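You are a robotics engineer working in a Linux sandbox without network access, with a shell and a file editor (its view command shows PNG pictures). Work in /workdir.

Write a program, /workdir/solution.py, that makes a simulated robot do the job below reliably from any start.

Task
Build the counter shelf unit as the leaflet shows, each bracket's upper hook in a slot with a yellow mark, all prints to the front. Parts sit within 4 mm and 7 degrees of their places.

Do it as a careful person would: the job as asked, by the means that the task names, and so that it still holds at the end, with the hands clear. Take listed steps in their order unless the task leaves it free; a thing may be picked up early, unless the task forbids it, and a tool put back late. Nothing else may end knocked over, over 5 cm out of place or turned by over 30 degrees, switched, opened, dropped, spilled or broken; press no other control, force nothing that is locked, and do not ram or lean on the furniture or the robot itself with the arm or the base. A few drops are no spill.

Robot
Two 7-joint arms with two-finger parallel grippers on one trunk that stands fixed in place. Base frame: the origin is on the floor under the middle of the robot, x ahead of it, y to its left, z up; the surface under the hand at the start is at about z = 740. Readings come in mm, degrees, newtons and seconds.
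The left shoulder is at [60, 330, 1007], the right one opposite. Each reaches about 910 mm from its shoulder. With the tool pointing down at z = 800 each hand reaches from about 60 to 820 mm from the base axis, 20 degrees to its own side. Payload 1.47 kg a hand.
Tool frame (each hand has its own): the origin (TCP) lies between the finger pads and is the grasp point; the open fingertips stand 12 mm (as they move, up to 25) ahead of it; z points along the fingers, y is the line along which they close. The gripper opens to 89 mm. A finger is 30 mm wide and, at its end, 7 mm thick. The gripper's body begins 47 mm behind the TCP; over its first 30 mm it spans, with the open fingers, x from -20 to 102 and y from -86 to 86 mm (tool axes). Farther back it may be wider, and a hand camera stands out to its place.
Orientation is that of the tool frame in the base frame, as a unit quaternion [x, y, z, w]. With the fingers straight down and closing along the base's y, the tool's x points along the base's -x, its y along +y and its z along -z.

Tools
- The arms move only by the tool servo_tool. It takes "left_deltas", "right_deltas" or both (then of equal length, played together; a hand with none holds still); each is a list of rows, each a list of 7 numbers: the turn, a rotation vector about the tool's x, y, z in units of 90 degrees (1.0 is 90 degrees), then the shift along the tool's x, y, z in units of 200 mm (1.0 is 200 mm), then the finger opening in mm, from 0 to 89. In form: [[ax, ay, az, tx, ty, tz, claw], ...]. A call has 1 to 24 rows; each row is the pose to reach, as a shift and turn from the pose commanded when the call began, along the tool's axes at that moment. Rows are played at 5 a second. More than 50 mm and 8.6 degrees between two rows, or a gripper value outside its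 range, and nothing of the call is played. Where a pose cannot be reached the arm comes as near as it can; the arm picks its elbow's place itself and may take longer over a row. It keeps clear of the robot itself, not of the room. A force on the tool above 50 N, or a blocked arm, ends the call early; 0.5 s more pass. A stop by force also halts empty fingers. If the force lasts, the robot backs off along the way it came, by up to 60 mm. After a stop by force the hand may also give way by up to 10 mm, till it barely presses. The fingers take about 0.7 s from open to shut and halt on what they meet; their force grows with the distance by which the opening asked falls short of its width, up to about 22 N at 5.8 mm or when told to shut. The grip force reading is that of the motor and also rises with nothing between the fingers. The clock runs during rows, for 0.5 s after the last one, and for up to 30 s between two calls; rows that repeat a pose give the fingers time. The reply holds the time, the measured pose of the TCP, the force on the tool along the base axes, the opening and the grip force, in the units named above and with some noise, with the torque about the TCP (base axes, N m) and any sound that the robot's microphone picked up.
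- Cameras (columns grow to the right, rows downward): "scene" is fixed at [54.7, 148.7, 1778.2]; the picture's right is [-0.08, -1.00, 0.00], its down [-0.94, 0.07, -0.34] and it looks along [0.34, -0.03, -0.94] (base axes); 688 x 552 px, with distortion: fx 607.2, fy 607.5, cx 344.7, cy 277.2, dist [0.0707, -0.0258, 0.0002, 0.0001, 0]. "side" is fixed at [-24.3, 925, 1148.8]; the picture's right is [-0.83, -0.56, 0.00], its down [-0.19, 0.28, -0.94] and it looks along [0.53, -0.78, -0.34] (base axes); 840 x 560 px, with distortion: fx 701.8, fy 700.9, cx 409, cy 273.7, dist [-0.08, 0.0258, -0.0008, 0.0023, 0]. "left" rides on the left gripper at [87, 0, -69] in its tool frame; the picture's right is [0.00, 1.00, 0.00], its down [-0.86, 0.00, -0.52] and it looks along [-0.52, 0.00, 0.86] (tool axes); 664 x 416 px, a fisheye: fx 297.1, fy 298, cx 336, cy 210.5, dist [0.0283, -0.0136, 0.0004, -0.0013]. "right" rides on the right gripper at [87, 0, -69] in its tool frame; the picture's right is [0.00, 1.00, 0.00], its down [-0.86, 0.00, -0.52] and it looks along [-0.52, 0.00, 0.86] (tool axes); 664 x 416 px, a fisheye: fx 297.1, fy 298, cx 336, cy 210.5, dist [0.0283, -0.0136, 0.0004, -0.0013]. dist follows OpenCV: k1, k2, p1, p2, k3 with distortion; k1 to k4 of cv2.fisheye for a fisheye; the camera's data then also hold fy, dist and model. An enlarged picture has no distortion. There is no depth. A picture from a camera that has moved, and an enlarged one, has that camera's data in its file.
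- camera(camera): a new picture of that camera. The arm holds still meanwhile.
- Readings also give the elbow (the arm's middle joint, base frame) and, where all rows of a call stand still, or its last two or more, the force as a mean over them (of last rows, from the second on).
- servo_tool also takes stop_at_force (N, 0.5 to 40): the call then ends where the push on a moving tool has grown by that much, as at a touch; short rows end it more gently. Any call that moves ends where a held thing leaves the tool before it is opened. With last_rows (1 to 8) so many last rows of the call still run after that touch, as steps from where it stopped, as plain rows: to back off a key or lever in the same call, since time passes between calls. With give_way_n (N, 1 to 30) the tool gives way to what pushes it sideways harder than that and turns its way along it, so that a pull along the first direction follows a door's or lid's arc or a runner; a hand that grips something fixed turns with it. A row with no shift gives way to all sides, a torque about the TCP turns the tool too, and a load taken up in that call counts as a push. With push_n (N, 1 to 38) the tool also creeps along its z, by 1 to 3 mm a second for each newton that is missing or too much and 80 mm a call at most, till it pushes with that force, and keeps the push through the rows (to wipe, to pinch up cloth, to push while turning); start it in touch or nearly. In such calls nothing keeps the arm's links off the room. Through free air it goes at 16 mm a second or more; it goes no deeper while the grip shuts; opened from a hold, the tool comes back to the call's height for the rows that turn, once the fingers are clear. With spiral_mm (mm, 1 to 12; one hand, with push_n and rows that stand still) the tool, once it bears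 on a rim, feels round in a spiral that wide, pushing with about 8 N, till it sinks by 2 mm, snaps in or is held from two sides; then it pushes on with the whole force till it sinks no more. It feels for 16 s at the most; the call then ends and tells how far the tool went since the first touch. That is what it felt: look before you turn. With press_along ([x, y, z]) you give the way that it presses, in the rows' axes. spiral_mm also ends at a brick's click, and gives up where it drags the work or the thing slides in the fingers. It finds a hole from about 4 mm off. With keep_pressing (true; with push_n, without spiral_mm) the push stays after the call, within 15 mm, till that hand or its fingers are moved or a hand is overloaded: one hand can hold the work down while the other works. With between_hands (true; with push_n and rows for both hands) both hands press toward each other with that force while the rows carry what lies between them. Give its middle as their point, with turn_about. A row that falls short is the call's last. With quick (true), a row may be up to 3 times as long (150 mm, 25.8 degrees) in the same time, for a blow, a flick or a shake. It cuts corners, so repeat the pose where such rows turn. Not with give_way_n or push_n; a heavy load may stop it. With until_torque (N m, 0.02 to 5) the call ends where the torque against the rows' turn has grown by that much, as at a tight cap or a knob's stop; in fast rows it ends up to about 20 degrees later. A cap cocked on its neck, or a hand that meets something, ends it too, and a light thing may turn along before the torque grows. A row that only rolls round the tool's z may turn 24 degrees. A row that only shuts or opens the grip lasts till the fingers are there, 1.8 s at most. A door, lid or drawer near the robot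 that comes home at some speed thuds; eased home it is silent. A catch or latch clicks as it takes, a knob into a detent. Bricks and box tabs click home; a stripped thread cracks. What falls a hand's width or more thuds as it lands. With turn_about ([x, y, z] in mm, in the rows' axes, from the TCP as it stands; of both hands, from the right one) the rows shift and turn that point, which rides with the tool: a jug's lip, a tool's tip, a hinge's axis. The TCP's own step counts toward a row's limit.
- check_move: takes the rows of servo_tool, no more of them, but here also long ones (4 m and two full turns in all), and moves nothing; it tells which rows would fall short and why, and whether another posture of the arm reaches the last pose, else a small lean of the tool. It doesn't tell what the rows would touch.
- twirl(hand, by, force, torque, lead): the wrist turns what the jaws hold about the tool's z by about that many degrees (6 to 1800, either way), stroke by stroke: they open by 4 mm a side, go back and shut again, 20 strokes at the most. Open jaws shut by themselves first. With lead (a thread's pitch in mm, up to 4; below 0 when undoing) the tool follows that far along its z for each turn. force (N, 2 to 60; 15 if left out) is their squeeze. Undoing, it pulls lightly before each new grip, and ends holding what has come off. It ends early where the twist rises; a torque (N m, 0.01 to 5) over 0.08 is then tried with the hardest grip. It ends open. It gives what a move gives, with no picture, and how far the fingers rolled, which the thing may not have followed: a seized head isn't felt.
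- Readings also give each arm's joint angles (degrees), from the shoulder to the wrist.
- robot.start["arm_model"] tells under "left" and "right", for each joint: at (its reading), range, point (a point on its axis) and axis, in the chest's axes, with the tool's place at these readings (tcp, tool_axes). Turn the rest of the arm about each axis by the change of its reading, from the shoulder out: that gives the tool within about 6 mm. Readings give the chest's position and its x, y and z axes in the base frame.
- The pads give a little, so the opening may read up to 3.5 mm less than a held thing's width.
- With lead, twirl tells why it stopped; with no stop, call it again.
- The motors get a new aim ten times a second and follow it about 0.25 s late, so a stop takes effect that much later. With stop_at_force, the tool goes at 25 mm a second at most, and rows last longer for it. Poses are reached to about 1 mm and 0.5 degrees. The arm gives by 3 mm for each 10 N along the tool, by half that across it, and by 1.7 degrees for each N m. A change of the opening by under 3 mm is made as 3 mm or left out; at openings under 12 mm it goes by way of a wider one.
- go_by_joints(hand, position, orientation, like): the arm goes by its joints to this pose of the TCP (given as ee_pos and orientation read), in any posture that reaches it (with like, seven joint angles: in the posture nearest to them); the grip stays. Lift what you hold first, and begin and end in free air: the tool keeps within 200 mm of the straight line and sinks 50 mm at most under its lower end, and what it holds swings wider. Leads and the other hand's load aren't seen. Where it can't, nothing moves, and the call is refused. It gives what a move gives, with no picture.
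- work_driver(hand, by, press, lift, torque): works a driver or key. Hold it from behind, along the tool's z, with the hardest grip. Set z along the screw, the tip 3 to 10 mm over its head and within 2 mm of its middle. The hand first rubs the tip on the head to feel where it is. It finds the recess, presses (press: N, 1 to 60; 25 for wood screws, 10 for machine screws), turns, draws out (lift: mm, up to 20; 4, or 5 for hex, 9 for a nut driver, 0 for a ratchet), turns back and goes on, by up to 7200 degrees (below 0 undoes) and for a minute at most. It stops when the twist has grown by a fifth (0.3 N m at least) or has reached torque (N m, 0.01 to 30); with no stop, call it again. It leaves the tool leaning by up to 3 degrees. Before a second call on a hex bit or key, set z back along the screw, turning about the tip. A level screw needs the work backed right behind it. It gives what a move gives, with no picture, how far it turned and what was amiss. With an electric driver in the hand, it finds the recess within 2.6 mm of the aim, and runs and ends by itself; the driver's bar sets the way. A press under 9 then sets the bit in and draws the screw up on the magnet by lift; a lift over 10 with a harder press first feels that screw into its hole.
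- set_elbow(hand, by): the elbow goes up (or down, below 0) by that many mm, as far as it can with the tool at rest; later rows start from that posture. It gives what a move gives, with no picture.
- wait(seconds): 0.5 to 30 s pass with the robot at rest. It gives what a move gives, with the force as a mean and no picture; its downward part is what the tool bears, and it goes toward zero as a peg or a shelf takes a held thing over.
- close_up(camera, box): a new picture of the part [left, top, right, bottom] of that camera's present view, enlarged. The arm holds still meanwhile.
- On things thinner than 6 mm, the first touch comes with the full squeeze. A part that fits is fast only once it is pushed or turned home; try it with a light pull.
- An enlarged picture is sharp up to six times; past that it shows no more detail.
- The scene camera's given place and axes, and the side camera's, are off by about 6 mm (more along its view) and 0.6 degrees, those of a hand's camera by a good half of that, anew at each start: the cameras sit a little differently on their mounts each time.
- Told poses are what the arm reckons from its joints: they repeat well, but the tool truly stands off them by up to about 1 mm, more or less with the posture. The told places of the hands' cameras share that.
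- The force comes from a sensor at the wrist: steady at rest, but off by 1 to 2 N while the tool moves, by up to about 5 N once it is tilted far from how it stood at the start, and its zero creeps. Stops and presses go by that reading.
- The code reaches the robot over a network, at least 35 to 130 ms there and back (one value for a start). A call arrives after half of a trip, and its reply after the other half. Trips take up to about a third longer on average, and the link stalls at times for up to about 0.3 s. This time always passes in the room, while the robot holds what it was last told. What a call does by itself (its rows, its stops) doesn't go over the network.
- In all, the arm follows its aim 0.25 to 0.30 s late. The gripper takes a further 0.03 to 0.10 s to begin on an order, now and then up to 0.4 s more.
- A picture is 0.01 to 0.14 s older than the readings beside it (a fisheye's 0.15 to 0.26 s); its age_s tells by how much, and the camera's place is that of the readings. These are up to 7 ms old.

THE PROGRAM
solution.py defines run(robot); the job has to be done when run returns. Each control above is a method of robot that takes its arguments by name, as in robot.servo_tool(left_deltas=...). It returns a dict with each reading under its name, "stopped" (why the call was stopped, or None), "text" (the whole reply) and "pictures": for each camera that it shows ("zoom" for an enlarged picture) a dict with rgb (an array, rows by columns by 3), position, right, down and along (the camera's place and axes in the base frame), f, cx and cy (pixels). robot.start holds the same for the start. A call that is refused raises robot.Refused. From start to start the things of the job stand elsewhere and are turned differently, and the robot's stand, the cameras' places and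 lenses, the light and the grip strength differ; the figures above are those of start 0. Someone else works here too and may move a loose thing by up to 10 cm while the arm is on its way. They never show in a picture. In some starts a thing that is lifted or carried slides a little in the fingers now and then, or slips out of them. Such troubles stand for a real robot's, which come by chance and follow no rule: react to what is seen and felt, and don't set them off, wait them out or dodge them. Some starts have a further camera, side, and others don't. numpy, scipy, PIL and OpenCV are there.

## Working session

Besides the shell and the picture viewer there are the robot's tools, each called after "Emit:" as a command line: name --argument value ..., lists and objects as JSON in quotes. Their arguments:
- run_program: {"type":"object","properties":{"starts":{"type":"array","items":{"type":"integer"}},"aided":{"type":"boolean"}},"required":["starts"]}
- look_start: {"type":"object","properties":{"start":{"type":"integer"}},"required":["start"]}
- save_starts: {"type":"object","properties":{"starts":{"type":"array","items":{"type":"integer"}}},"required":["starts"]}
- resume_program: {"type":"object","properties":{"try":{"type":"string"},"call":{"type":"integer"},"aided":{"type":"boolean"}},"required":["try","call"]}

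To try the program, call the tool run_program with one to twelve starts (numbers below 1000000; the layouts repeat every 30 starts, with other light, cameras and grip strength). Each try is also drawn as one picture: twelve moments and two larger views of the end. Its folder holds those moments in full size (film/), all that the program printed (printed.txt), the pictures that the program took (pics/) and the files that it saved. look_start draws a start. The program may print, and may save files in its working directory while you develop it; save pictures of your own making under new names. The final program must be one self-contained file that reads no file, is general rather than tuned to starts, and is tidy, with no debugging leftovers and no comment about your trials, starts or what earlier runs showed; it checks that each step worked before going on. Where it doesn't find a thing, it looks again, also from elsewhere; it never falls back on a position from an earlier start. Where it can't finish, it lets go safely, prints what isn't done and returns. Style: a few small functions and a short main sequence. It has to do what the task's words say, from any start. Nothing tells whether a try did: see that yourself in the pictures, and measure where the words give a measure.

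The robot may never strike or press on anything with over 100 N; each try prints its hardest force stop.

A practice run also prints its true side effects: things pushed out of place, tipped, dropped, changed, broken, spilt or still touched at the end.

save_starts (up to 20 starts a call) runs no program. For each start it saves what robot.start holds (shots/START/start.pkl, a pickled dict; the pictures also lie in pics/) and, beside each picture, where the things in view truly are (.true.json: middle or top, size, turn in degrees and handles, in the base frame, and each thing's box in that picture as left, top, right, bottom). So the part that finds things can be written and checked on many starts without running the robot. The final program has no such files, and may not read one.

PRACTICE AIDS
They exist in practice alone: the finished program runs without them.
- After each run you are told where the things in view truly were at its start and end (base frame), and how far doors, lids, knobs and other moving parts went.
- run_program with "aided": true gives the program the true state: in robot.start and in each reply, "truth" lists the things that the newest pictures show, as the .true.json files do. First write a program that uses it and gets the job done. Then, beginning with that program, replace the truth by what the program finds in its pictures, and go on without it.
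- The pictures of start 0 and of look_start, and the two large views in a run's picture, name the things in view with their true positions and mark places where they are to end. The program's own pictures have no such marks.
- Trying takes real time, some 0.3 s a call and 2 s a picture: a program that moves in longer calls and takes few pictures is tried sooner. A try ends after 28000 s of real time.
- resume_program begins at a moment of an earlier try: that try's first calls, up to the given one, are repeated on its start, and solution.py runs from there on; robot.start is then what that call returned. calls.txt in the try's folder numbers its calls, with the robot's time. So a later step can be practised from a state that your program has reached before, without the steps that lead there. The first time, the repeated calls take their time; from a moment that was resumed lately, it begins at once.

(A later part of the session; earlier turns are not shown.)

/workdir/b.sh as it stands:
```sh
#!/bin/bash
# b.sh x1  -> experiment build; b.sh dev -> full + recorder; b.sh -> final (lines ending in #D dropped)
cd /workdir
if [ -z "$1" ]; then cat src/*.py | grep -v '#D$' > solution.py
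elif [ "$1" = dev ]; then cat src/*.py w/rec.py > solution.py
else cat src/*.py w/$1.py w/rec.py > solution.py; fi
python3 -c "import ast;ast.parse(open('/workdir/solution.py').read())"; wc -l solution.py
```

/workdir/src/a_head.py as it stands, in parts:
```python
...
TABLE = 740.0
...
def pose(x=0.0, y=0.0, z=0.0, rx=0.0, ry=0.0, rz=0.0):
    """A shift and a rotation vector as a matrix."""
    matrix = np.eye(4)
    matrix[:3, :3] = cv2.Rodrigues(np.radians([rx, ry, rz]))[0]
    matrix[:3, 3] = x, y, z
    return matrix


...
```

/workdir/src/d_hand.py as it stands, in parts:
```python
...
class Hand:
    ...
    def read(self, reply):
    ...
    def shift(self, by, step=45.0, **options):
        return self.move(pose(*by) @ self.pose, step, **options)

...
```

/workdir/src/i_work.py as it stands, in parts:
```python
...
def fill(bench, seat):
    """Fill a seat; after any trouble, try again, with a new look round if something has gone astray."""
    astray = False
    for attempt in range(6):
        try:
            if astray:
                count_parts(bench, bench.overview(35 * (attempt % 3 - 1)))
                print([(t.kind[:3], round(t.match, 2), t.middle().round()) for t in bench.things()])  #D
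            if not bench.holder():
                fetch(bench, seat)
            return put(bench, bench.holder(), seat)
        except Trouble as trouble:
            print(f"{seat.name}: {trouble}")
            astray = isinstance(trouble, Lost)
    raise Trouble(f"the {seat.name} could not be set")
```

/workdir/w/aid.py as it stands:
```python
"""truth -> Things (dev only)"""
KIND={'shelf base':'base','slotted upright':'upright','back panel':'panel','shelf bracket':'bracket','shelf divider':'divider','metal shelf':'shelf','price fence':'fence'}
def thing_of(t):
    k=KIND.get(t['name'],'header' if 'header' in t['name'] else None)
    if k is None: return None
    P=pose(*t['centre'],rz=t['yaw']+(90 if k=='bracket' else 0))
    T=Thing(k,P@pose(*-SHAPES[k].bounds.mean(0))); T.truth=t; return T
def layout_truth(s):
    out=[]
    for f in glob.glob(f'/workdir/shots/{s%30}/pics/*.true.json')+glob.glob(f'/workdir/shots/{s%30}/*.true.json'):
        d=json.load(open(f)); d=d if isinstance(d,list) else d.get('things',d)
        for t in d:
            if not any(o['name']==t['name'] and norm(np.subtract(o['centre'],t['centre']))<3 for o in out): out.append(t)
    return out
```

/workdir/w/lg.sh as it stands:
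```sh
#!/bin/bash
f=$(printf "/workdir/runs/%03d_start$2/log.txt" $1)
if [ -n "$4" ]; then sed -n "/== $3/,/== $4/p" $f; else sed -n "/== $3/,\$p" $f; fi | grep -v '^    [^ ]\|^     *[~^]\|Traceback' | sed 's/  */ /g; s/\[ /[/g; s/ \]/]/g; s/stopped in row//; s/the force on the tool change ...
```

```bash
cd /workdir && python3 - <<'E'
def sub(path, old, new, count=1):
    s=open(path).read(); assert old in s, (path, old[:60]); open(path,'w').write(s.replace(old,new,count))
sub('src/i_work.py','''            astray = isinstance(trouble, Lost)
''','''            astray = isinstance(trouble, Lost)
            for hand in bench.hands:
                hand.shunned += [] if astray else [hand.pose]
                if hand.pose[2, 3] < TABLE + 150:
                    hand.shift((0, 0, 50), 5, stop_at_force=12)
''')
E
./b.sh dev; python3 w/plan30.py 2 | cut -c1-300
```

```text
1358 solution.py
2 -92  fL0 uL0 uL1 pL5 pL0 bL5 bR1 sL4 fL0 dL1 dR1 bL1 bR0 sL1 fL0 dL1 dL1 hdr['0', '0'] 25s
```

Emit:
run_program --starts '[61,63,64,66,67,68,69,70,82,85]' --aided true

```text
start 61: the program ran to its end; ended at 2001 s after 1236 calls; force stops 0; side effects: none; picture: runs/023_start61/film.png
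truly, at the start (base frame, mm): shelf base middle [545.0, 182.0, 761.0], turned -180.0 degrees; slotted upright middle [627.0, -48.0, 856.0], turned -117.0 degrees; back panel middle [416.0, -143.0, 794.0], turned -95.0 degrees; slotted upright middle [677.0, -144.0, 856.0], turned 54.0 degrees; back panel middle [471.0, -148.0, 794.0], turned -95.0 degrees; shelf bracket middle [316.0, 197.0, 765.0], turned -91.0 degrees; shelf divider middle [329.0, 228.0, 764.0], turned -1.0 degrees; shelf bracket middle [315.0, 135.0, 765.0], turned -91.0 degrees; shelf divider middle [329.0, 166.0, 764.0], turned -1.0 degrees; metal shelf middle [305.0, 399.0, 757.0], turned -100.0 degrees; price fence middle [321.0, -135.0, 761.0], turned -95.0 degrees; shelf bracket middle [314.0, 73.0, 765.0], turned -91.0 degrees; shelf divider middle [328.0, 104.0, 764.0], turned -1.0 degrees; shelf bracket middle [313.0, 11.0, 765.0], turned -91.0 degrees; shelf divider middle [327.0, 42.0, 764.0], turned -1.0 degrees; metal shelf middle [479.0, 381.0, 757.0], turned -86.0 degrees
truly, at the end (base frame, mm): shelf base middle [545.0, 182.0, 761.0], turned -180.0 degrees; slotted upright middle [650.0, 135.0, 864.0], turned -180.0 degrees; back panel middle [545.0, 136.0, 928.0], turned -180.0 degrees; slotted upright middle [440.0, 134.0, 864.0], turned -180.0 degrees; back panel middle [545.0, 134.0, 831.0], turned -180.0 degrees; shelf bracket middle [441.0, 184.0, 836.0], turned 180.0 degrees; shelf divider middle [329.0, 228.0, 764.0], turned -1.0 degrees; shelf bracket middle [650.0, 185.0, 924.0], turned -180.0 degrees; shelf divider middle [328.0, 166.0, 764.0], turned -1.0 degrees; metal shelf middle [305.0, 399.0, 757.0], turned -100.0 degrees; price fence middle [545.0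, 239.0, 778.0], turned -180.0 degrees; shelf bracket middle [441.0, 206.0, 769.0], turned -179.0 degrees; shelf divider middle [512.0, 189.0, 883.0], turned 90.0 degrees; shelf bracket middle [652.0, 184.0, 836.0], turned 180.0 degrees; shelf divider middle [582.0, 189.0, 883.0], turned 90.0 degrees; metal shelf middle [547.0, 192.0, 862.0], turned -180.0 degrees
EXC upper right bracket Trouble('the upper right bracket could not be set')

start 63: the program ran to its end; ended at 1019 s after 719 calls; force stops 0; side effects: su panel1 is still touched; picture: runs/023_start63/film.png
truly, at the start (base frame, mm): shelf base middle [581.0, 69.0, 761.0], turned -6.0 degrees; slotted upright middle [674.0, -49.0, 856.0], turned 19.0 degrees; back panel middle [467.0, -147.0, 794.0], turned -90.0 degrees; slotted upright middle [290.0, -128.0, 856.0], turned -107.0 degrees; back panel middle [522.0, -147.0, 794.0], turned -90.0 degrees; shelf bracket middle [362.0, 197.0, 765.0], turned -90.0 degrees; shelf divider middle [375.0, 229.0, 764.0], turned 0.0 degrees; shelf bracket middle [362.0, 135.0, 765.0], turned -90.0 degrees; shelf divider middle [375.0, 167.0, 764.0], turned 0.0 degrees; metal shelf middle [349.0, 385.0, 757.0], turned -93.0 degrees; price fence middle [372.0, -147.0, 761.0], turned -90.0 degrees; shelf bracket middle [362.0, 73.0, 765.0], turned -90.0 degrees; shelf divider middle [375.0, 105.0, 764.0], turned 0.0 degrees; shelf bracket middle [362.0, 11.0, 765.0], turned -90.0 degrees; shelf divider middle [375.0, 43.0, 764.0], turned 0.0 degrees; metal shelf middle [481.0, 398.0, 757.0], turned -98.0 degrees
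truly, at the end (base frame, mm): shelf base middle [581.0, 69.0, 761.0], turned -6.0 degrees; slotted upright middle [690.0, 106.0, 864.0], turned -6.0 degrees; back panel middle [467.0, -147.0, 794.0], turned -90.0 degrees; slotted upright middle [481.0, 127.0, 864.0], turned -6.0 degrees; back panel middle [574.0, 113.0, 1024.0], turned -159.0 degrees; shelf bracket middle [362.0, 197.0, 765.0], turned -90.0 degrees; shelf divider middle [375.0, 229.0, 764.0], turned 0.0 degrees; shelf bracket middle [362.0, 135.0, 765.0], turned -90.0 degrees; shelf divider middle [375.0, 167.0, 764.0], turned 0.0 degrees; metal shelf middle [349.0, 385.0, 757.0], turned -93.0 degrees; price fence middle [576.0, 12.0, 778.0], turned -6.0 degrees; shelf bracket middle [362.0, 73.0, 765.0], turned -90.0 degrees; shelf divider middle [375.0, 105.0, 764.0], turned 0.0 degrees; shelf bracket middle [362.0, 11.0, 765.0], turned -90.0 degrees; shelf divider middle [375.0, 43.0, 764.0], turned 0.0 degrees; metal shelf middle [481.0, 398.0, 757.0], turned -98.0 degrees
EXC lower panel Trouble('the lower panel could not be set')

start 64: the program ran to its end; ended at 1060 s after 678 calls; force stops 0; side effects: none; picture: runs/023_start64/film.png
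truly, at the start (base frame, mm): shelf base middle [524.0, 78.0, 761.0], turned -88.0 degrees; slotted upright middle [664.0, 87.0, 856.0], turned -64.0 degrees; back panel middle [405.0, -179.0, 794.0], turned -91.0 degrees; slotted upright middle [635.0, -62.0, 856.0], turned 117.0 degrees; back panel middle [460.0, -180.0, 794.0], turned -91.0 degrees; shelf bracket middle [351.0, 154.0, 765.0], turned -97.0 degrees; shelf divider middle [368.0, 184.0, 764.0], turned -7.0 degrees; shelf bracket middle [344.0, 93.0, 765.0], turned -97.0 degrees; shelf divider middle [360.0, 123.0, 764.0], turned -7.0 degrees; metal shelf middle [321.0, 340.0, 757.0], turned -91.0 degrees; price fence middle [309.0, -177.0, 761.0], turned -91.0 degrees; shelf bracket middle [336.0, 31.0, 765.0], turned -97.0 degrees; shelf divider middle [353.0, 61.0, 764.0], turned -7.0 degrees; shelf bracket middle [329.0, -30.0, 765.0], turned -97.0 degrees; shelf divider middle [346.0, 0.0, 764.0], turned -7.0 degrees; metal shelf middle [473.0, 348.0, 757.0], turned -92.0 degrees
truly, at the end (base frame, mm): shelf base middle [524.0, 78.0, 761.0], turned -88.0 degrees; slotted upright middle [568.0, 185.0, 864.0], turned -88.0 degrees; back panel middle [676.0, 69.0, 794.0], turned -166.0 degrees; slotted upright middle [577.0, -24.0, 864.0], turned -87.0 degrees; back panel middle [572.0, 79.0, 831.0], turned 93.0 degrees; shelf bracket middle [351.0, 154.0, 765.0], turned -97.0 degrees; shelf divider middle [368.0, 184.0, 764.0], turned -7.0 degrees; shelf bracket middle [344.0, 93.0, 765.0], turned -97.0 degrees; shelf divider middle [360.0, 123.0, 764.0], turned -7.0 degrees; metal shelf middle [321.0, 340.0, 757.0], turned -91.0 degrees; price fence middle [467.0, 77.0, 778.0], turned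 -88.0 degrees; shelf bracket middle [336.0, 31.0, 765.0], turned -97.0 degrees; shelf divider middle [353.0, 61.0, 764.0], turned -7.0 degrees; shelf bracket middle [329.0, -30.0, 765.0], turned -97.0 degrees; shelf divider middle [346.0, 0.0, 764.0], turned -7.0 degrees; metal shelf middle [473.0, 348.0, 757.0], turned -92.0 degrees
EXC upper panel Trouble('the upper panel could not be set')

start 66: the program ran to its end; ended at 672 s after 317 calls; force stops 0; side effects: none; picture: runs/023_start66/film.png
truly, at the start (base frame, mm): shelf base middle [602.0, 164.0, 761.0], turned -94.0 degrees; slotted upright middle [708.0, -74.0, 856.0], turned -98.0 degrees; back panel middle [510.0, -94.0, 794.0], turned -93.0 degrees; slotted upright middle [740.0, 20.0, 856.0], turned -81.0 degrees; back panel middle [565.0, -96.0, 794.0], turned -93.0 degrees; shelf bracket middle [409.0, 268.0, 765.0], turned -87.0 degrees; shelf divider middle [420.0, 300.0, 764.0], turned 3.0 degrees; shelf bracket middle [413.0, 206.0, 765.0], turned -87.0 degrees; shelf divider middle [424.0, 238.0, 764.0], turned 3.0 degrees; metal shelf middle [419.0, 448.0, 757.0], turned -90.0 degrees; price fence middle [414.0, -89.0, 761.0], turned -93.0 degrees; shelf bracket middle [416.0, 144.0, 765.0], turned -87.0 degrees; shelf divider middle [427.0, 176.0, 764.0], turned 3.0 degrees; shelf bracket middle [419.0, 82.0, 765.0], turned -87.0 degrees; shelf divider middle [431.0, 114.0, 764.0], turned 3.0 degrees; metal shelf middle [542.0, 456.0, 757.0], turned -92.0 degrees
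truly, at the end (base frame, mm): shelf base middle [602.0, 164.0, 761.0], turned -94.0 degrees; slotted upright middle [708.0, -74.0, 856.0], turned -98.0 degrees; back panel middle [510.0, -94.0, 794.0], turned -93.0 degrees; slotted upright middle [740.0, 20.0, 856.0], turned -81.0 degrees; back panel middle [564.0, -96.0, 794.0], turned -93.0 degrees; shelf bracket middle [409.0, 268.0, 765.0], turned -87.0 degrees; shelf divider middle [420.0, 300.0, 764.0], turned 3.0 degrees; shelf bracket middle [413.0, 206.0, 765.0], turned -87.0 degrees; shelf divider middle [424.0, 238.0, 764.0], turned 3.0 degrees; metal shelf middle [419.0, 448.0, 757.0], turned -90.0 degrees; price fence middle [414.0, -89.0, 761.0], turned -93.0 degrees; shelf bracket middle [416.0, 144.0, 765.0], turned -87.0 degrees; shelf divider middle [427.0, 176.0, 764.0], turned 3.0 degrees; shelf bracket middle [419.0, 82.0, 765.0], turned -87.0 degrees; shelf divider middle [431.0, 114.0, 764.0], turned 3.0 degrees; metal shelf middle [542.0, 456.0, 757.0], turned -92.0 degrees
EXC left upright Trouble('the left upright could not be set')

start 67: the program ran to its end; ended at 1264 s after 926 calls; force stops 0; side effects: su panel0 is still touched; picture: runs/023_start67/film.png
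truly, at the start (base frame, mm): shelf base middle [540.0, 141.0, 761.0], turned 6.0 degrees; slotted upright middle [622.0, -74.0, 856.0], turned -156.0 degrees; back panel middle [403.0, -94.0, 794.0], turned -90.0 degrees; slotted upright middle [659.0, -176.0, 856.0], turned -119.0 degrees; back panel middle [458.0, -94.0, 794.0], turned -90.0 degrees; shelf bracket middle [305.0, 275.0, 765.0], turned -94.0 degrees; shelf divider middle [320.0, 305.0, 764.0], turned -4.0 degrees; shelf bracket middle [301.0, 213.0, 765.0], turned -94.0 degrees; shelf divider middle [316.0, 243.0, 764.0], turned -4.0 degrees; metal shelf middle [301.0, 457.0, 757.0], turned 99.0 degrees; price fence middle [308.0, -94.0, 761.0], turned -90.0 degrees; shelf bracket middle [297.0, 151.0, 765.0], turned -94.0 degrees; shelf divider middle [312.0, 182.0, 764.0], turned -4.0 degrees; shelf bracket middle [293.0, 89.0, 765.0], turned -94.0 degrees; shelf divider middle [308.0, 120.0, 764.0], turned -4.0 degrees; metal shelf middle [451.0, 455.0, 757.0], turned -93.0 degrees
truly, at the end (base frame, mm): shelf base middle [540.0, 141.0, 761.0], turned 6.0 degrees; slotted upright middle [640.0, 199.0, 864.0], turned 6.0 degrees; back panel middle [560.0, 193.0, 1051.0], turned -174.0 degrees; slotted upright middle [431.0, 178.0, 864.0], turned 6.0 degrees; back panel middle [458.0, -94.0, 794.0], turned -90.0 degrees; shelf bracket middle [305.0, 275.0, 765.0], turned -94.0 degrees; shelf divider middle [320.0, 305.0, 764.0], turned -4.0 degrees; shelf bracket middle [301.0, 213.0, 765.0], turned -94.0 degrees; shelf divider middle [316.0, 243.0, 764.0], turned -4.0 degrees; metal shelf middle [301.0, 457.0, 757.0], turned 99.0 degrees; price fence middle [546.0, 85.0, 778.0], turned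 6.0 degrees; shelf bracket middle [297.0, 151.0, 765.0], turned -94.0 degrees; shelf divider middle [312.0, 182.0, 764.0], turned -4.0 degrees; shelf bracket middle [293.0, 89.0, 765.0], turned -94.0 degrees; shelf divider middle [308.0, 120.0, 764.0], turned -4.0 degrees; metal shelf middle [451.0, 455.0, 757.0], turned -93.0 degrees
EXC lower panel Trouble('the lower panel could not be set')

start 68: the program ran to its end; ended at 1824 s after 1130 calls; force stops 0; side effects: none; picture: runs/023_start68/film.png
truly, at the start (base frame, mm): shelf base middle [521.0, 53.0, 761.0], turned -88.0 degrees; slotted upright middle [459.0, -332.0, 856.0], turned 69.0 degrees; back panel middle [467.0, -197.0, 794.0], turned -90.0 degrees; slotted upright middle [651.0, -237.0, 856.0], turned 96.0 degrees; back panel middle [522.0, -197.0, 794.0], turned -90.0 degrees; shelf bracket middle [335.0, 144.0, 765.0], turned -85.0 degrees; shelf divider middle [345.0, 176.0, 764.0], turned 5.0 degrees; shelf bracket middle [341.0, 82.0, 765.0], turned -85.0 degrees; shelf divider middle [351.0, 115.0, 764.0], turned 5.0 degrees; metal shelf middle [363.0, 349.0, 757.0], turned -94.0 degrees; price fence middle [372.0, -197.0, 761.0], turned -90.0 degrees; shelf bracket middle [346.0, 20.0, 765.0], turned -85.0 degrees; shelf divider middle [356.0, 53.0, 764.0], turned 5.0 degrees; shelf bracket middle [351.0, -41.0, 765.0], turned -85.0 degrees; shelf divider middle [362.0, -9.0, 764.0], turned 5.0 degrees; metal shelf middle [516.0, 317.0, 757.0], turned -90.0 degrees
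truly, at the end (base frame, mm): shelf base middle [521.0, 53.0, 761.0], turned -88.0 degrees; slotted upright middle [563.0, 160.0, 864.0], turned -88.0 degrees; back panel middle [568.0, 55.0, 831.0], turned 92.0 degrees; slotted upright middle [572.0, -50.0, 864.0], turned -88.0 degrees; back panel middle [567.0, 55.0, 928.0], turned -88.0 degrees; shelf bracket middle [514.0, 158.0, 836.0], turned -87.0 degrees; shelf divider middle [512.0, 86.0, 883.0], turned 3.0 degrees; shelf bracket middle [522.0, -52.0, 924.0], turned -88.0 degrees; shelf divider middle [515.0, 17.0, 883.0], turned 3.0 degrees; metal shelf middle [511.0, 51.0, 862.0], turned -87.0 degrees; price fence middle [464.0, 51.0, 778.0], turned -88.0 degrees; shelf bracket middle [513.0, 158.0, 924.0], turned -88.0 degrees; shelf divider middle [356.0, 52.0, 764.0], turned 5.0 degrees; shelf bracket middle [523.0, -52.0, 836.0], turned -87.0 degrees; shelf divider middle [362.0, -10.0, 764.0], turned 5.0 degrees; metal shelf middle [572.0, 389.0, 757.0], turned -90.0 degrees
EXC upper shelf Trouble('the upper shelf could not be set')

start 69: the program ran to its end; ended at 1099 s after 757 calls; force stops 0; side effects: su panel1 is still touched; picture: runs/023_start69/film.png
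truly, at the start (base frame, mm): shelf base middle [493.0, 55.0, 761.0], turned -89.0 degrees; slotted upright middle [619.0, -155.0, 856.0], turned 94.0 degrees; back panel middle [418.0, -197.0, 794.0], turned -90.0 degrees; slotted upright middle [630.0, 33.0, 856.0], turned 118.0 degrees; back panel middle [473.0, -197.0, 794.0], turned -90.0 degrees; shelf bracket middle [282.0, 160.0, 765.0], turned -88.0 degrees; shelf divider middle [294.0, 192.0, 764.0], turned 2.0 degrees; shelf bracket middle [284.0, 98.0, 765.0], turned -88.0 degrees; shelf divider middle [296.0, 130.0, 764.0], turned 2.0 degrees; metal shelf middle [313.0, 347.0, 757.0], turned -90.0 degrees; price fence middle [322.0, -197.0, 761.0], turned -90.0 degrees; shelf bracket middle [286.0, 36.0, 765.0], turned -88.0 degrees; shelf divider middle [298.0, 68.0, 764.0], turned 2.0 degrees; shelf bracket middle [288.0, -26.0, 765.0], turned -88.0 degrees; shelf divider middle [300.0, 6.0, 764.0], turned 2.0 degrees; metal shelf middle [450.0, 337.0, 757.0], turned 90.0 degrees
truly, at the end (base frame, mm): shelf base middle [494.0, 55.0, 761.0], turned -89.0 degrees; slotted upright middle [542.0, -49.0, 864.0], turned -89.0 degrees; back panel middle [417.0, -197.0, 794.0], turned -90.0 degrees; slotted upright middle [540.0, 161.0, 864.0], turned -89.0 degrees; back panel middle [541.0, 70.0, 1047.0], turned 91.0 degrees; shelf bracket middle [282.0, 160.0, 765.0], turned -88.0 degrees; shelf divider middle [294.0, 192.0, 764.0], turned 2.0 degrees; shelf bracket middle [284.0, 98.0, 765.0], turned -88.0 degrees; shelf divider middle [296.0, 130.0, 764.0], turned 2.0 degrees; metal shelf middle [313.0, 347.0, 757.0], turned -90.0 degrees; price fence middle [437.0, 55.0, 778.0], turned -89.0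 degrees; shelf bracket middle [286.0, 36.0, 765.0], turned -88.0 degrees; shelf divider middle [298.0, 68.0, 764.0], turned 2.0 degrees; shelf bracket middle [288.0, -26.0, 765.0], turned -88.0 degrees; shelf divider middle [300.0, 6.0, 764.0], turned 2.0 degrees; metal shelf middle [450.0, 337.0, 757.0], turned 90.0 degrees
EXC lower panel Trouble('the lower panel could not be set')

start 70: the program ran to its end; ended at 2039 s after 1379 calls; force stops 0; side effects: none; picture: runs/023_start70/film.png
truly, at the start (base frame, mm): shelf base middle [503.0, 58.0, 761.0], turned -82.0 degrees; slotted upright middle [624.0, -156.0, 856.0], turned -178.0 degrees; back panel middle [418.0, -197.0, 794.0], turned -90.0 degrees; slotted upright middle [235.0, -305.0, 856.0], turned -70.0 degrees; back panel middle [473.0, -197.0, 794.0], turned -90.0 degrees; shelf bracket middle [336.0, 139.0, 765.0], turned -90.0 degrees; shelf divider middle [349.0, 170.0, 764.0], turned 0.0 degrees; shelf bracket middle [336.0, 77.0, 765.0], turned -90.0 degrees; shelf divider middle [349.0, 108.0, 764.0], turned 0.0 degrees; metal shelf middle [295.0, 334.0, 757.0], turned -91.0 degrees; price fence middle [322.0, -197.0, 761.0], turned -90.0 degrees; shelf bracket middle [336.0, 15.0, 765.0], turned -90.0 degrees; shelf divider middle [349.0, 46.0, 764.0], turned 0.0 degrees; shelf bracket middle [336.0, -47.0, 765.0], turned -90.0 degrees; shelf divider middle [349.0, -16.0, 764.0], turned 0.0 degrees; metal shelf middle [459.0, 324.0, 757.0], turned -98.0 degrees
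truly, at the end (base frame, mm): shelf base middle [503.0, 58.0, 761.0], turned -82.0 degrees; slotted upright middle [564.0, -40.0, 864.0], turned -82.0 degrees; back panel middle [548.0, 63.0, 928.0], turned -82.0 degrees; slotted upright middle [535.0, 168.0, 864.0], turned -82.0 degrees; back panel middle [550.0, 65.0, 831.0], turned 98.0 degrees; shelf bracket middle [486.0, 160.0, 836.0], turned -82.0 degrees; shelf divider middle [491.0, 91.0, 883.0], turned 8.0 degrees; shelf bracket middle [515.0, -46.0, 836.0], turned -82.0 degrees; shelf divider middle [502.0, 21.0, 883.0], turned 8.0 degrees; metal shelf middle [493.0, 55.0, 950.0], turned -82.0 degrees; price fence middle [446.0, 50.0, 778.0], turned -82.0 degrees; shelf bracket middle [514.0, -47.0, 924.0], turned -82.0 degrees; shelf divider middle [500.0, 21.0, 971.0], turned 8.0 degrees; shelf bracket middle [485.0, 162.0, 924.0], turned -82.0 degrees; shelf divider middle [491.0, 90.0, 971.0], turned -172.0 degrees; metal shelf middle [493.0, 55.0, 862.0], turned -82.0 degrees

start 82: the program ran to its end; ended at 1863 s after 1286 calls; force stops 0; side effects: none; picture: runs/023_start82/film.png
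truly, at the start (base frame, mm): shelf base middle [544.0, 214.0, 761.0], turned 62.0 degrees; slotted upright middle [659.0, 12.0, 856.0], turned -73.0 degrees; back panel middle [417.0, -47.0, 794.0], turned -90.0 degrees; slotted upright middle [602.0, -58.0, 856.0], turned 133.0 degrees; back panel middle [472.0, -47.0, 794.0], turned -90.0 degrees; shelf bracket middle [294.0, 295.0, 765.0], turned -86.0 degrees; shelf divider middle [305.0, 327.0, 764.0], turned 4.0 degrees; shelf bracket middle [298.0, 233.0, 765.0], turned -86.0 degrees; shelf divider middle [309.0, 266.0, 764.0], turned 4.0 degrees; metal shelf middle [309.0, 486.0, 757.0], turned -82.0 degrees; price fence middle [322.0, -47.0, 761.0], turned -90.0 degrees; shelf bracket middle [302.0, 171.0, 765.0], turned -86.0 degrees; shelf divider middle [313.0, 204.0, 764.0], turned 4.0 degrees; shelf bracket middle [306.0, 110.0, 765.0], turned -86.0 degrees; shelf divider middle [317.0, 142.0, 764.0], turned 4.0 degrees; metal shelf middle [463.0, 508.0, 757.0], turned -89.0 degrees
truly, at the end (base frame, mm): shelf base middle [544.0, 214.0, 761.0], turned 62.0 degrees; slotted upright middle [551.0, 329.0, 864.0], turned 62.0 degrees; back panel middle [504.0, 236.0, 928.0], turned -118.0 degrees; slotted upright middle [453.0, 143.0, 864.0], turned 62.0 degrees; back panel middle [502.0, 237.0, 831.0], turned -118.0 degrees; shelf bracket middle [596.0, 306.0, 924.0], turned 63.0 degrees; shelf divider middle [534.0, 180.0, 883.0], turned -28.0 degrees; shelf bracket middle [498.0, 120.0, 924.0], turned 63.0 degrees; shelf divider middle [567.0, 243.0, 883.0], turned -28.0 degrees; metal shelf middle [556.0, 210.0, 950.0], turned 62.0 degrees; price fence middle [594.0, 187.0, 778.0], turned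 62.0 degrees; shelf bracket middle [497.0, 120.0, 836.0], turned 62.0 degrees; shelf divider middle [537.0, 180.0, 971.0], turned -28.0 degrees; shelf bracket middle [595.0, 307.0, 836.0], turned 62.0 degrees; shelf divider middle [570.0, 242.0, 971.0], turned 152.0 degrees; metal shelf middle [553.0, 210.0, 862.0], turned 62.0 degrees

start 85: the program ran to its end; ended at 950 s after 529 calls; force stops 0; side effects: su panel0 is still touched; picture: runs/023_start85/film.png
truly, at the start (base frame, mm): shelf base middle [589.0, 150.0, 761.0], turned -179.0 degrees; slotted upright middle [593.0, 13.0, 856.0], turned -143.0 degrees; back panel middle [481.0, -143.0, 794.0], turned -92.0 degrees; slotted upright middle [740.0, -150.0, 856.0], turned 110.0 degrees; back panel middle [536.0, -145.0, 794.0], turned -92.0 degrees; shelf bracket middle [344.0, 215.0, 765.0], turned -83.0 degrees; shelf divider middle [354.0, 248.0, 764.0], turned 7.0 degrees; shelf bracket middle [351.0, 153.0, 765.0], turned -83.0 degrees; shelf divider middle [361.0, 186.0, 764.0], turned 7.0 degrees; metal shelf middle [379.0, 400.0, 757.0], turned -90.0 degrees; price fence middle [386.0, -139.0, 761.0], turned -92.0 degrees; shelf bracket middle [359.0, 92.0, 765.0], turned -83.0 degrees; shelf divider middle [368.0, 125.0, 764.0], turned 7.0 degrees; shelf bracket middle [366.0, 30.0, 765.0], turned -83.0 degrees; shelf divider middle [375.0, 63.0, 764.0], turned 7.0 degrees; metal shelf middle [507.0, 404.0, 757.0], turned -95.0 degrees
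truly, at the end (base frame, mm): shelf base middle [531.0, 203.0, 761.0], turned 179.0 degrees; slotted upright middle [636.0, 153.0, 864.0], turned 179.0 degrees; back panel middle [531.0, 142.0, 1058.0], turned -2.0 degrees; slotted upright middle [426.0, 156.0, 864.0], turned 179.0 degrees; back panel middle [529.0, 155.0, 831.0], turned -1.0 degrees; shelf bracket middle [324.0, 219.0, 765.0], turned -87.0 degrees; shelf divider middle [337.0, 251.0, 764.0], turned 2.0 degrees; shelf bracket middle [326.0, 157.0, 765.0], turned -87.0 degrees; shelf divider middle [337.0, 189.0, 764.0], turned 2.0 degrees; metal shelf middle [379.0, 400.0, 757.0], turned -90.0 degrees; price fence middle [531.0, 260.0, 778.0], turned 179.0 degrees; shelf bracket middle [328.0, 95.0, 765.0], turned -87.0 degrees; shelf divider middle [341.0, 127.0, 764.0], turned 2.0 degrees; shelf bracket middle [330.0, 33.0, 765.0], turned -87.0 degrees; shelf divider middle [343.0, 65.0, 764.0], turned 2.0 degrees; metal shelf middle [507.0, 404.0, 757.0], turned -95.0 degrees
EXC upper panel Trouble('the upper panel could not be set')
```

```bash
cd /workdir; for s in 61 63 64 66 67 68 69 70 82 85; do echo "#### $s"; grep -n "^[a-z ]*: \|left the tool" runs/023_start$s/log.txt | grep -v "^[0-9]*:  *File" | cut -c1-130; tail -1 runs/023_start$s/log.txt; done
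```

```text
#### 61
128:lower right bracket: the lower right bracket does not go in
161:lower right bracket: the lower right bracket does not go in
170:lower right bracket: the lower right bracket is not in its place
256:upper right bracket: no bracket is within reach
260:upper right bracket: the bracket is not where it was
262:upper right bracket: no bracket is within reach
264:upper right bracket: no bracket is within reach
266:upper right bracket: no bracket is within reach
268:upper right bracket: no bracket is within reach
271:    try: _run0(SPY)
calls 1236 sim 2000.6 real 2299 cpu 350
#### 63
81:lower panel: the lower panel does not go in
115:lower panel: the lower panel does not go in
149:lower panel: the lower panel does not go in
183:lower panel: the lower panel does not go in
219:lower panel: the lower panel does not go in
254:lower panel: the lower panel does not go in
257:    try: _run0(SPY)
calls 719 sim 1019.4 real 1506 cpu 152
#### 64
70:upper panel: the upper panel is not in its place
123:upper panel: the upper panel does not go in
173:upper panel: the upper panel is not in its place
176:upper panel: the panel is not where it was
178:upper panel: no panel is within reach
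180:upper panel: no panel is within reach
183:    try: _run0(SPY)
calls 678 sim 1059.6 real 1595 cpu 239
#### 66
19:left upright: no upright is within reach
21:left upright: no upright is within reach
23:left upright: no upright is within reach
25:left upright: no upright is within reach
27:left upright: no upright is within reach
29:left upright: no upright is within reach
32:    try: _run0(SPY)
calls 317 sim 672.1 real 1165 cpu 324
#### 67
100:lower panel: the lower panel does not go in
190:lower panel: the lower panel does not go in
251:lower panel: the lower panel does not go in
316:lower panel: the lower panel does not go in
351:lower panel: the lower panel does not go in
386:lower panel: the lower panel does not go in
389:    try: _run0(SPY)
calls 926 sim 1264.3 real 1776 cpu 154
#### 68
108:lower shelf: the shelf is not where it was
191:upper shelf: no shelf is within reach
193:upper shelf: no shelf is within reach
195:upper shelf: no shelf is within reach
197:upper shelf: no shelf is within reach
199:upper shelf: no shelf is within reach
201:upper shelf: no shelf is within reach
204:    try: _run0(SPY)
calls 1130 sim 1823.6 real 2044 cpu 306
#### 69
82:lower panel: the lower panel does not go in
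117:lower panel: the lower panel does not go in
152:lower panel: the lower panel does not go in
187:lower panel: the lower panel does not go in
222:lower panel: the lower panel does not go in
279:lower panel: the lower panel does not go in
282:    try: _run0(SPY)
calls 757 sim 1099.4 real 1593 cpu 149
#### 70
160:lower shelf: the lower shelf does not go in
247:upper left bracket: the upper left bracket does not go in
calls 1379 sim 2038.5 real 2334 cpu 225
#### 82
166:   [758] stop: stopped in row 6 (left hand): the held thing left the tool; the commanded pose i
167:lower right divider: the divider slipped from the fingers
calls 1286 sim 1862.7 real 2155 cpu 239
#### 85
67:upper panel: the upper panel is not in its place
73:upper panel: the upright is not where it was
76:upper panel: the upright is not where it was
79:upper panel: the upright is not where it was
82:upper panel: the upright is not where it was
85:upper panel: the upright is not where it was
88:    try: _run0(SPY)
calls 529 sim 949.9 real 1494 cpu 256
```

```bash
cd /workdir
f() { w/lg.sh 23 $1 "$2" | grep -v "stop:" | head -$3; }; f 63 "lower panel" 48; echo; f 69 "lower panel" 36; echo; f 67 "lower panel" 50
```

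```text
== lower panel call 254 t 451.8 cpu 138
 plan left 5.8 [-11.28 -0. 106.08 -0. -160. -0.]
 fit panel 0.69 [-1.38 -0.06 -0.11 -0.1 -0.12 -0.05] v [48, 49]
 fit panel 0.70 [-0.01 -0.04 -0.01 -0.08 -0. 0.02] v [50]
 gripped 2.8 [-0.1 0.2 0.2] [-0.13 -0. -0.09 -0. 0.08 -0.]
 fit upright 0.70 [-0.62 -0.54 0.27 -0.04 0. 0.09] v [51, 52]
 fit upright 0.68 [-0.36 0.33 -0.32 0.03 0.01 -0.14] v [53, 54]
 fit held panel 0.82 [0.04 -0.12 -0.02 0.27 0.02 0.18] v [55]
 fit slid panel 0.84 [0.02 -0.12 -0.19 0.27 0.26 0.18] v [55]
 at [0.03 0.07 203.76]
 felt [0. 0. 177.] at [0.14 -0.21 199.6] [0.1 0.1 1.2]
 felt [0. 0. 177.] at [2.12 -0.56 199.97] [-0.5 0.3 0.3]
 felt [0. 0. 177.] at [-0.38 0.12 200.13] [0.2 0.4 1.]
 felt [0. 0. 177.] at [2.38 0.66 199.87] [-0.2 0.5 0.9]
 felt [0. 0. 177.] at [1.72 -1.6 200.17] [0.3 0. 0.4]
 felt [0. 0. 177.] at [0.85 0.85 199.57] [0.2 0.2 0.2]
 felt [0. 0. 177.] at [1.98 -0.34 199.57] [0.1 0.1 0.7]
 felt [0. 0. 177.] at [-0.78 -2.16 199.3] [-0.1 0.3 1.3]
 felt [0. 0. 177.] at [1.23 1.35 199.15] [0.2 0. 1.]
 felt [0. 0. 177.] at [2.06 -1.97 200.06] [-0.1 0.1 1.3]
 felt [0. 0. 177.] at [-0.95 -0.17 199.17] [0.1 0.3 1.3]
 felt [0. 0. 177.] at [3.52 0.28 198.77] [0.1 -0.2 1.2]
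 felt [0. 0. 177.] at [0.11 -2.61 198.97] [0.3 -0.2 0.4]
 felt [0. 0. 177.] at [0.93 1.85 198.83] [0.6 0.4 1.6]
lower panel: the lower panel does not go in
 fit upright 0.70 [0.53 -0.25 0. -0.05 -0.09 -0.09] v [56, 57]
 fit upright 0.70 [0.22 -0.79 0.12 -0.09 -0.04 -0.19] v [58, 59]
 fit held panel 0.81 [0.03 0.06 0.01 0. 0.01 -0.1] v [60]
 fit slid panel 0.85 [0.08 0.06 0.69 0.01 0.42 -0.1] v [60]
 at [0.23 0.23 203.71]
 felt [0. 0. 177.] at [1. -0.89 197.92] [-0.1 0.4 0.9]
 felt [0. 0. 177.] at [2.81 -1.72 197.8] [-0.1 0.1 0.]
 felt [0. 0. 177.] at [1.27 -1.67 197.4] [-0.1 0.2 1.2]
 felt [0. 0. 177.] at [3.16 -0.17 197.47] [-0.1 1. 0.4]
 felt [0. 0. 177.] at [1.31 -4.02 198.22] [-0.3 0.5 0.3]
 felt [0. 0. 177.] at [1.22 0. 197.53] [-0.8 0.3 0.5]
 felt [0. 0. 177.] at [3.24 -1.7 197.56] [-0.2 0.7 0.8]
 felt [0. 0. 177.] at [-0.35 -2.04 198.41] [-0.1 0.3 1.]
 felt [0. 0. 177.] at [1.96 1.27 197.79] [0.1 0.2 1.4]
 felt [0. 0. 177.] at [1.79 -2.97 198.39] [-0.2 0.4 1.2]
 felt [0. 0. 177.] at [0.51 0.06 196.87] [-0.3 0.6 1.]
 felt [0. 0. 177.] at [3.41 -0.09 197.59] [0.1 -0.1 0.9]
 felt [0. 0. 177.] at [0.71 -3.98 197.62] [-0.4 0.8 1.2]
 felt [0. 0. 177.] at [0.88 1.9 197.88] [0.4 0.6 0.6]
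lower panel: the lower panel does not go in
 fit upright 0.71 [-0.27 0.34 0.05 0.03 0.09 -0.13] v [61, 62]
 fit upright 0.62 [-0.3 1. -0. 0.09 0.09 -0.49] v [63, 64]
 fit held panel 0.80 [0.02 0.04 0.01 0.09 0.01 -0.11] v [65]

== lower panel call 241 t 439.6 cpu 134
 plan right 4.5 [-27.26 -0. 96.57 -0. -150. -0.]
 fit panel 0.74 [0.41 0.54 0.19 0.35 0.01 -0.27] v [48, 49]
 fit panel 0.87 [0.04 -0.03 -0.01 -0.02 0.01 0.11] v [50]
 gripped 2.9 [0.5 -0.5 -0.1] [0.3 -0. 0.07 -0. -0.09 0.]
 fit upright 0.72 [2.66 0.91 -0.11 0.12 -0.35 -0.16] v [51, 52]
 fit upright 0.73 [0.93 0.44 -0.1 0.04 -0.11 0.01] v [53, 54]
 fit held panel 0.67 [0. 0.02 -0.03 -0.06 0. 0.01] v [55]
 fit slid panel 0.74 [0.04 0.03 -1.47 -0.06 0.39 0.01] v [55]
 at [0.61 0.68 202.7]
 felt [0. 0. 177.] at [2.22 2.02 184.59] [-0.4 1.3 -0.5]
 felt [0. 0. -4.] at [1.13 2.98 185.28] [-0.7 0.6 0.9]
 felt [0. 0. -4.] at [0.66 2.58 185.59] [-0.8 0.6 1.1]
 felt [0. 0. -4.] at [-0.03 3.66 187.31] [-0.5 0.7 0.8]
 felt [0. 0. -4.] at [1.44 3.8 187.06] [-0.6 0.7 1.3]
 felt [0. 0. -4.] at [1.01 1.23 185.58] [-0.5 1.3 1.1]
 felt [0. 0. -4.] at [0.17 3.7 187.29] [-0.4 0.7 1.2]
 felt [0. 0. -4.] at [1.8 3.03 186.72] [-0.8 0.7 1.]
 felt [0. 0. -4.] at [-1.17 2.23 187.36] [-0.6 0.9 1.4]
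 felt [0. 0. -4.] at [1.52 5.23 186.82] [-0.7 0.9 1.2]
 felt [0. 0. -4.] at [1.19 1.53 186.82] [-0.7 0.8 0.8]
 felt [0. 0. -4.] at [-1.42 4.98 187.19] [-0.9 0.7 0.8]
 felt [0. 0. -4.] at [3.1 3.84 186.62] [-0.6 1.1 1.1]
 felt [0. 0. -4.] at [-1.12 0.7 185.62] [-0.4 1. 1.1]
 felt [0. 0. -4.] at [0.55 5.18 187.34] [-0.4 0.5 0.9]
lower panel: the lower panel does not go in
 fit upright 0.72 [-0.08 -0.63 0.11 -0.05 -0.02 -0.11] v [56, 57]
 fit upright 0.73 [0.67 -0.25 -0.32 -0. -0.11 -0.05] v [58, 59]
 fit held panel 0.62 [-0.01 0.07 -0.01 -0.26 -0. -0.15] v [60]
 fit slid panel 0.59 [-0.03 0.06 -0.97 -0.18 0.01 -0.09] v [60]
 at [-0.01 -0.7 202.84]
 felt [0. 0. 177.] at [-0.69 0.8 181.91] [-0.7 0. 5.3]
 felt [0. 0. -4.] at [2.48 1.72 179.65] [-0.5 1. 0.]
 felt [0. 0. -4.] at [2.43 2.84 179.4] [-0.7 1. 1.5]
 felt [0. 0. -4.] at [0.43 3.23 180.38] [-0.5 0.7 0.2]
 felt [0. 0. -4.] at [2.82 2.34 179.2] [-1.1 1.2 1.]

== lower panel call 256 t 447.3 cpu 138
 plan left 7.0 [11.28 0. 112.08 177.27 -0. 31.26]
 fit panel 0.70 [-0.4 -0.71 -0.19 -0.59 0.13 0.09] v [48, 49]
 fit panel 0.87 [0.04 -0.09 -0.03 -0.3 0. -0.13] v [50]
 gripped 2.8 [0.4 -0.5 -0.1] [-0.13 0. 0.62 -0. -0.17 0.]
 fit upright 0.71 [-2.14 -0.47 -0.02 -0.1 0.4 -0.25] v [51, 52]
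 fit upright 0.66 [-0.57 -2.14 0.08 -0.6 0.04 0.41] v [53, 54]
 fit held panel 0.81 [-0.03 0.11 -0.02 -0.42 -0.01 0.] v [55]
 fit slid panel 0.85 [-0.03 0.1 -0.49 -0.41 -0.24 0.] v [55]
 at [-0.48 0.11 203.28]
 felt [0. 0. 177.] at [0.32 -0.05 197.56] [0. -0.2 -0.6]
 felt [0. 0. 177.] at [0.84 -0.9 195.55] [-1.1 -0.4 1.6]
 felt [0. 0. 177.] at [-0.94 0.56 193.75] [-0.1 -0.2 0.]
 felt [0. 0. 177.] at [0.53 -0.04 192.13] [-0.7 -0.3 0.7]
 felt [0. 0. 177.] at [-2.66 -0.26 191.58] [-0.3 0. 0.2]
 felt [0. 0. 177.] at [0.52 1.14 192.75] [-0.1 -0.5 1.2]
 felt [0. 0. 177.] at [-0.37 -0.87 191.32] [-0.3 -0.3 1.6]
 felt [0. 0. 177.] at [-0.38 1.45 192.09] [-0.6 0. 0.7]
 felt [0. 0. 177.] at [0.72 -0.33 191.22] [-0.4 -0.1 0.8]
 felt [0. 0. 177.] at [2.84 -1.5 190.61] [-0.3 -0.4 0.9]
 felt [0. 0. -4.] at [1.17 -1.19 188.01] [-0.4 -0.1 0.1]
 felt [0. 0. -4.] at [2.06 -1.23 187.64] [-0.5 -0.3 0.6]
 felt [0. 0. -4.] at [1.29 -1.36 187.68] [0. -0.3 0.6]
 felt [0. 0. -4.] at [3.18 -1.15 187.12] [0.3 -0.5 -0.3]
 felt [0. 0. -4.] at [1.77 -3.43 188.58] [-0.2 -0.5 0.9]
 felt [0. 0. -4.] at [0.45 0.34 186.76] [-0.3 -0.3 0.8]
 felt [0. 0. -4.] at [4.57 -2.1 187.24] [-0.3 -0.4 0.6]
 felt [0. 0. -4.] at [-0.14 -1.99 186.02] [-0.2 -0.5 1.2]
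 felt [0. 0. -4.] at [3. 1.03 186.74] [-0.4 -0.4 1.6]
 felt [0. 0. -4.] at [2.34 -3.97 186.78] [-0.1 0.1 0.8]
 felt [0. 0. -4.] at [0.1 0.16 185.72] [-0.2 -0.3 1.7]
 felt [0. 0. -4.] at [4.66 0.11 187.16] [-0.2 -0.6 1.8]
 felt [0. 0. -4.] at [0.81 -3.71 187.32] [-0.8 -0.5 1.]
 felt [0. 0. -4.] at [2. 1.07 187.74] [-0.8 -0.6 0.8]
lower panel: the lower panel does not go in
 fit upright 0.70 [1.01 -0.19 0.45 -0.05 -0.1 -0.08] v [56, 57]
 fit upright 0.70 [0.34 0.18 0.35 -0.05 -0.03 -0.61] v [58, 59]
 fit held panel 0.74 [-0.02 0.1 0.01 -0.37 -0.01 -0.01] v [60]
 fit slid panel 0.79 [-0.07 0.1 0.27 -0.37 -0.59 -0.01] v [60]
 at [-0.24 0.29 203.22]
 felt [0. 0. 177.] at [0.94 -0.41 185.17] [-0.4 -0.5 -0.2]
 felt [0. 0. -4.] at [0.9 -0.16 182.12] [-0.5 -0.4 0.9]
 felt [0. 0. -4.] at [1.74 -0.43 182.3] [-0.2 -0.3 1.1]
 felt [0. 0. -4.] at [0.98 0.15 181.81] [-0.1 -0.4 0.9]
 felt [0. 0. -4.] at [3.49 0.28 182.43] [-0.4 -0.3 1.1]
 felt [0. 0. -4.] at [1.16 -1.36 181.6] [-0.7 -0.5 1.7]
 felt [0. 0. -4.] at [0.77 0.56 183.28] [-0.5 -0.2 1.3]
 felt [0. 0. -4.] at [4.12 -1.15 182.11] [-0.7 -0.3 1.4]
 felt [0. 0. -4.] at [1.12 -1.22 180.63] [-0.7 -0.6 0.2]
 felt [0. 0. -4.] at [1.26 2.18 180.63] [-0.1 -0.6 0.7]
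```

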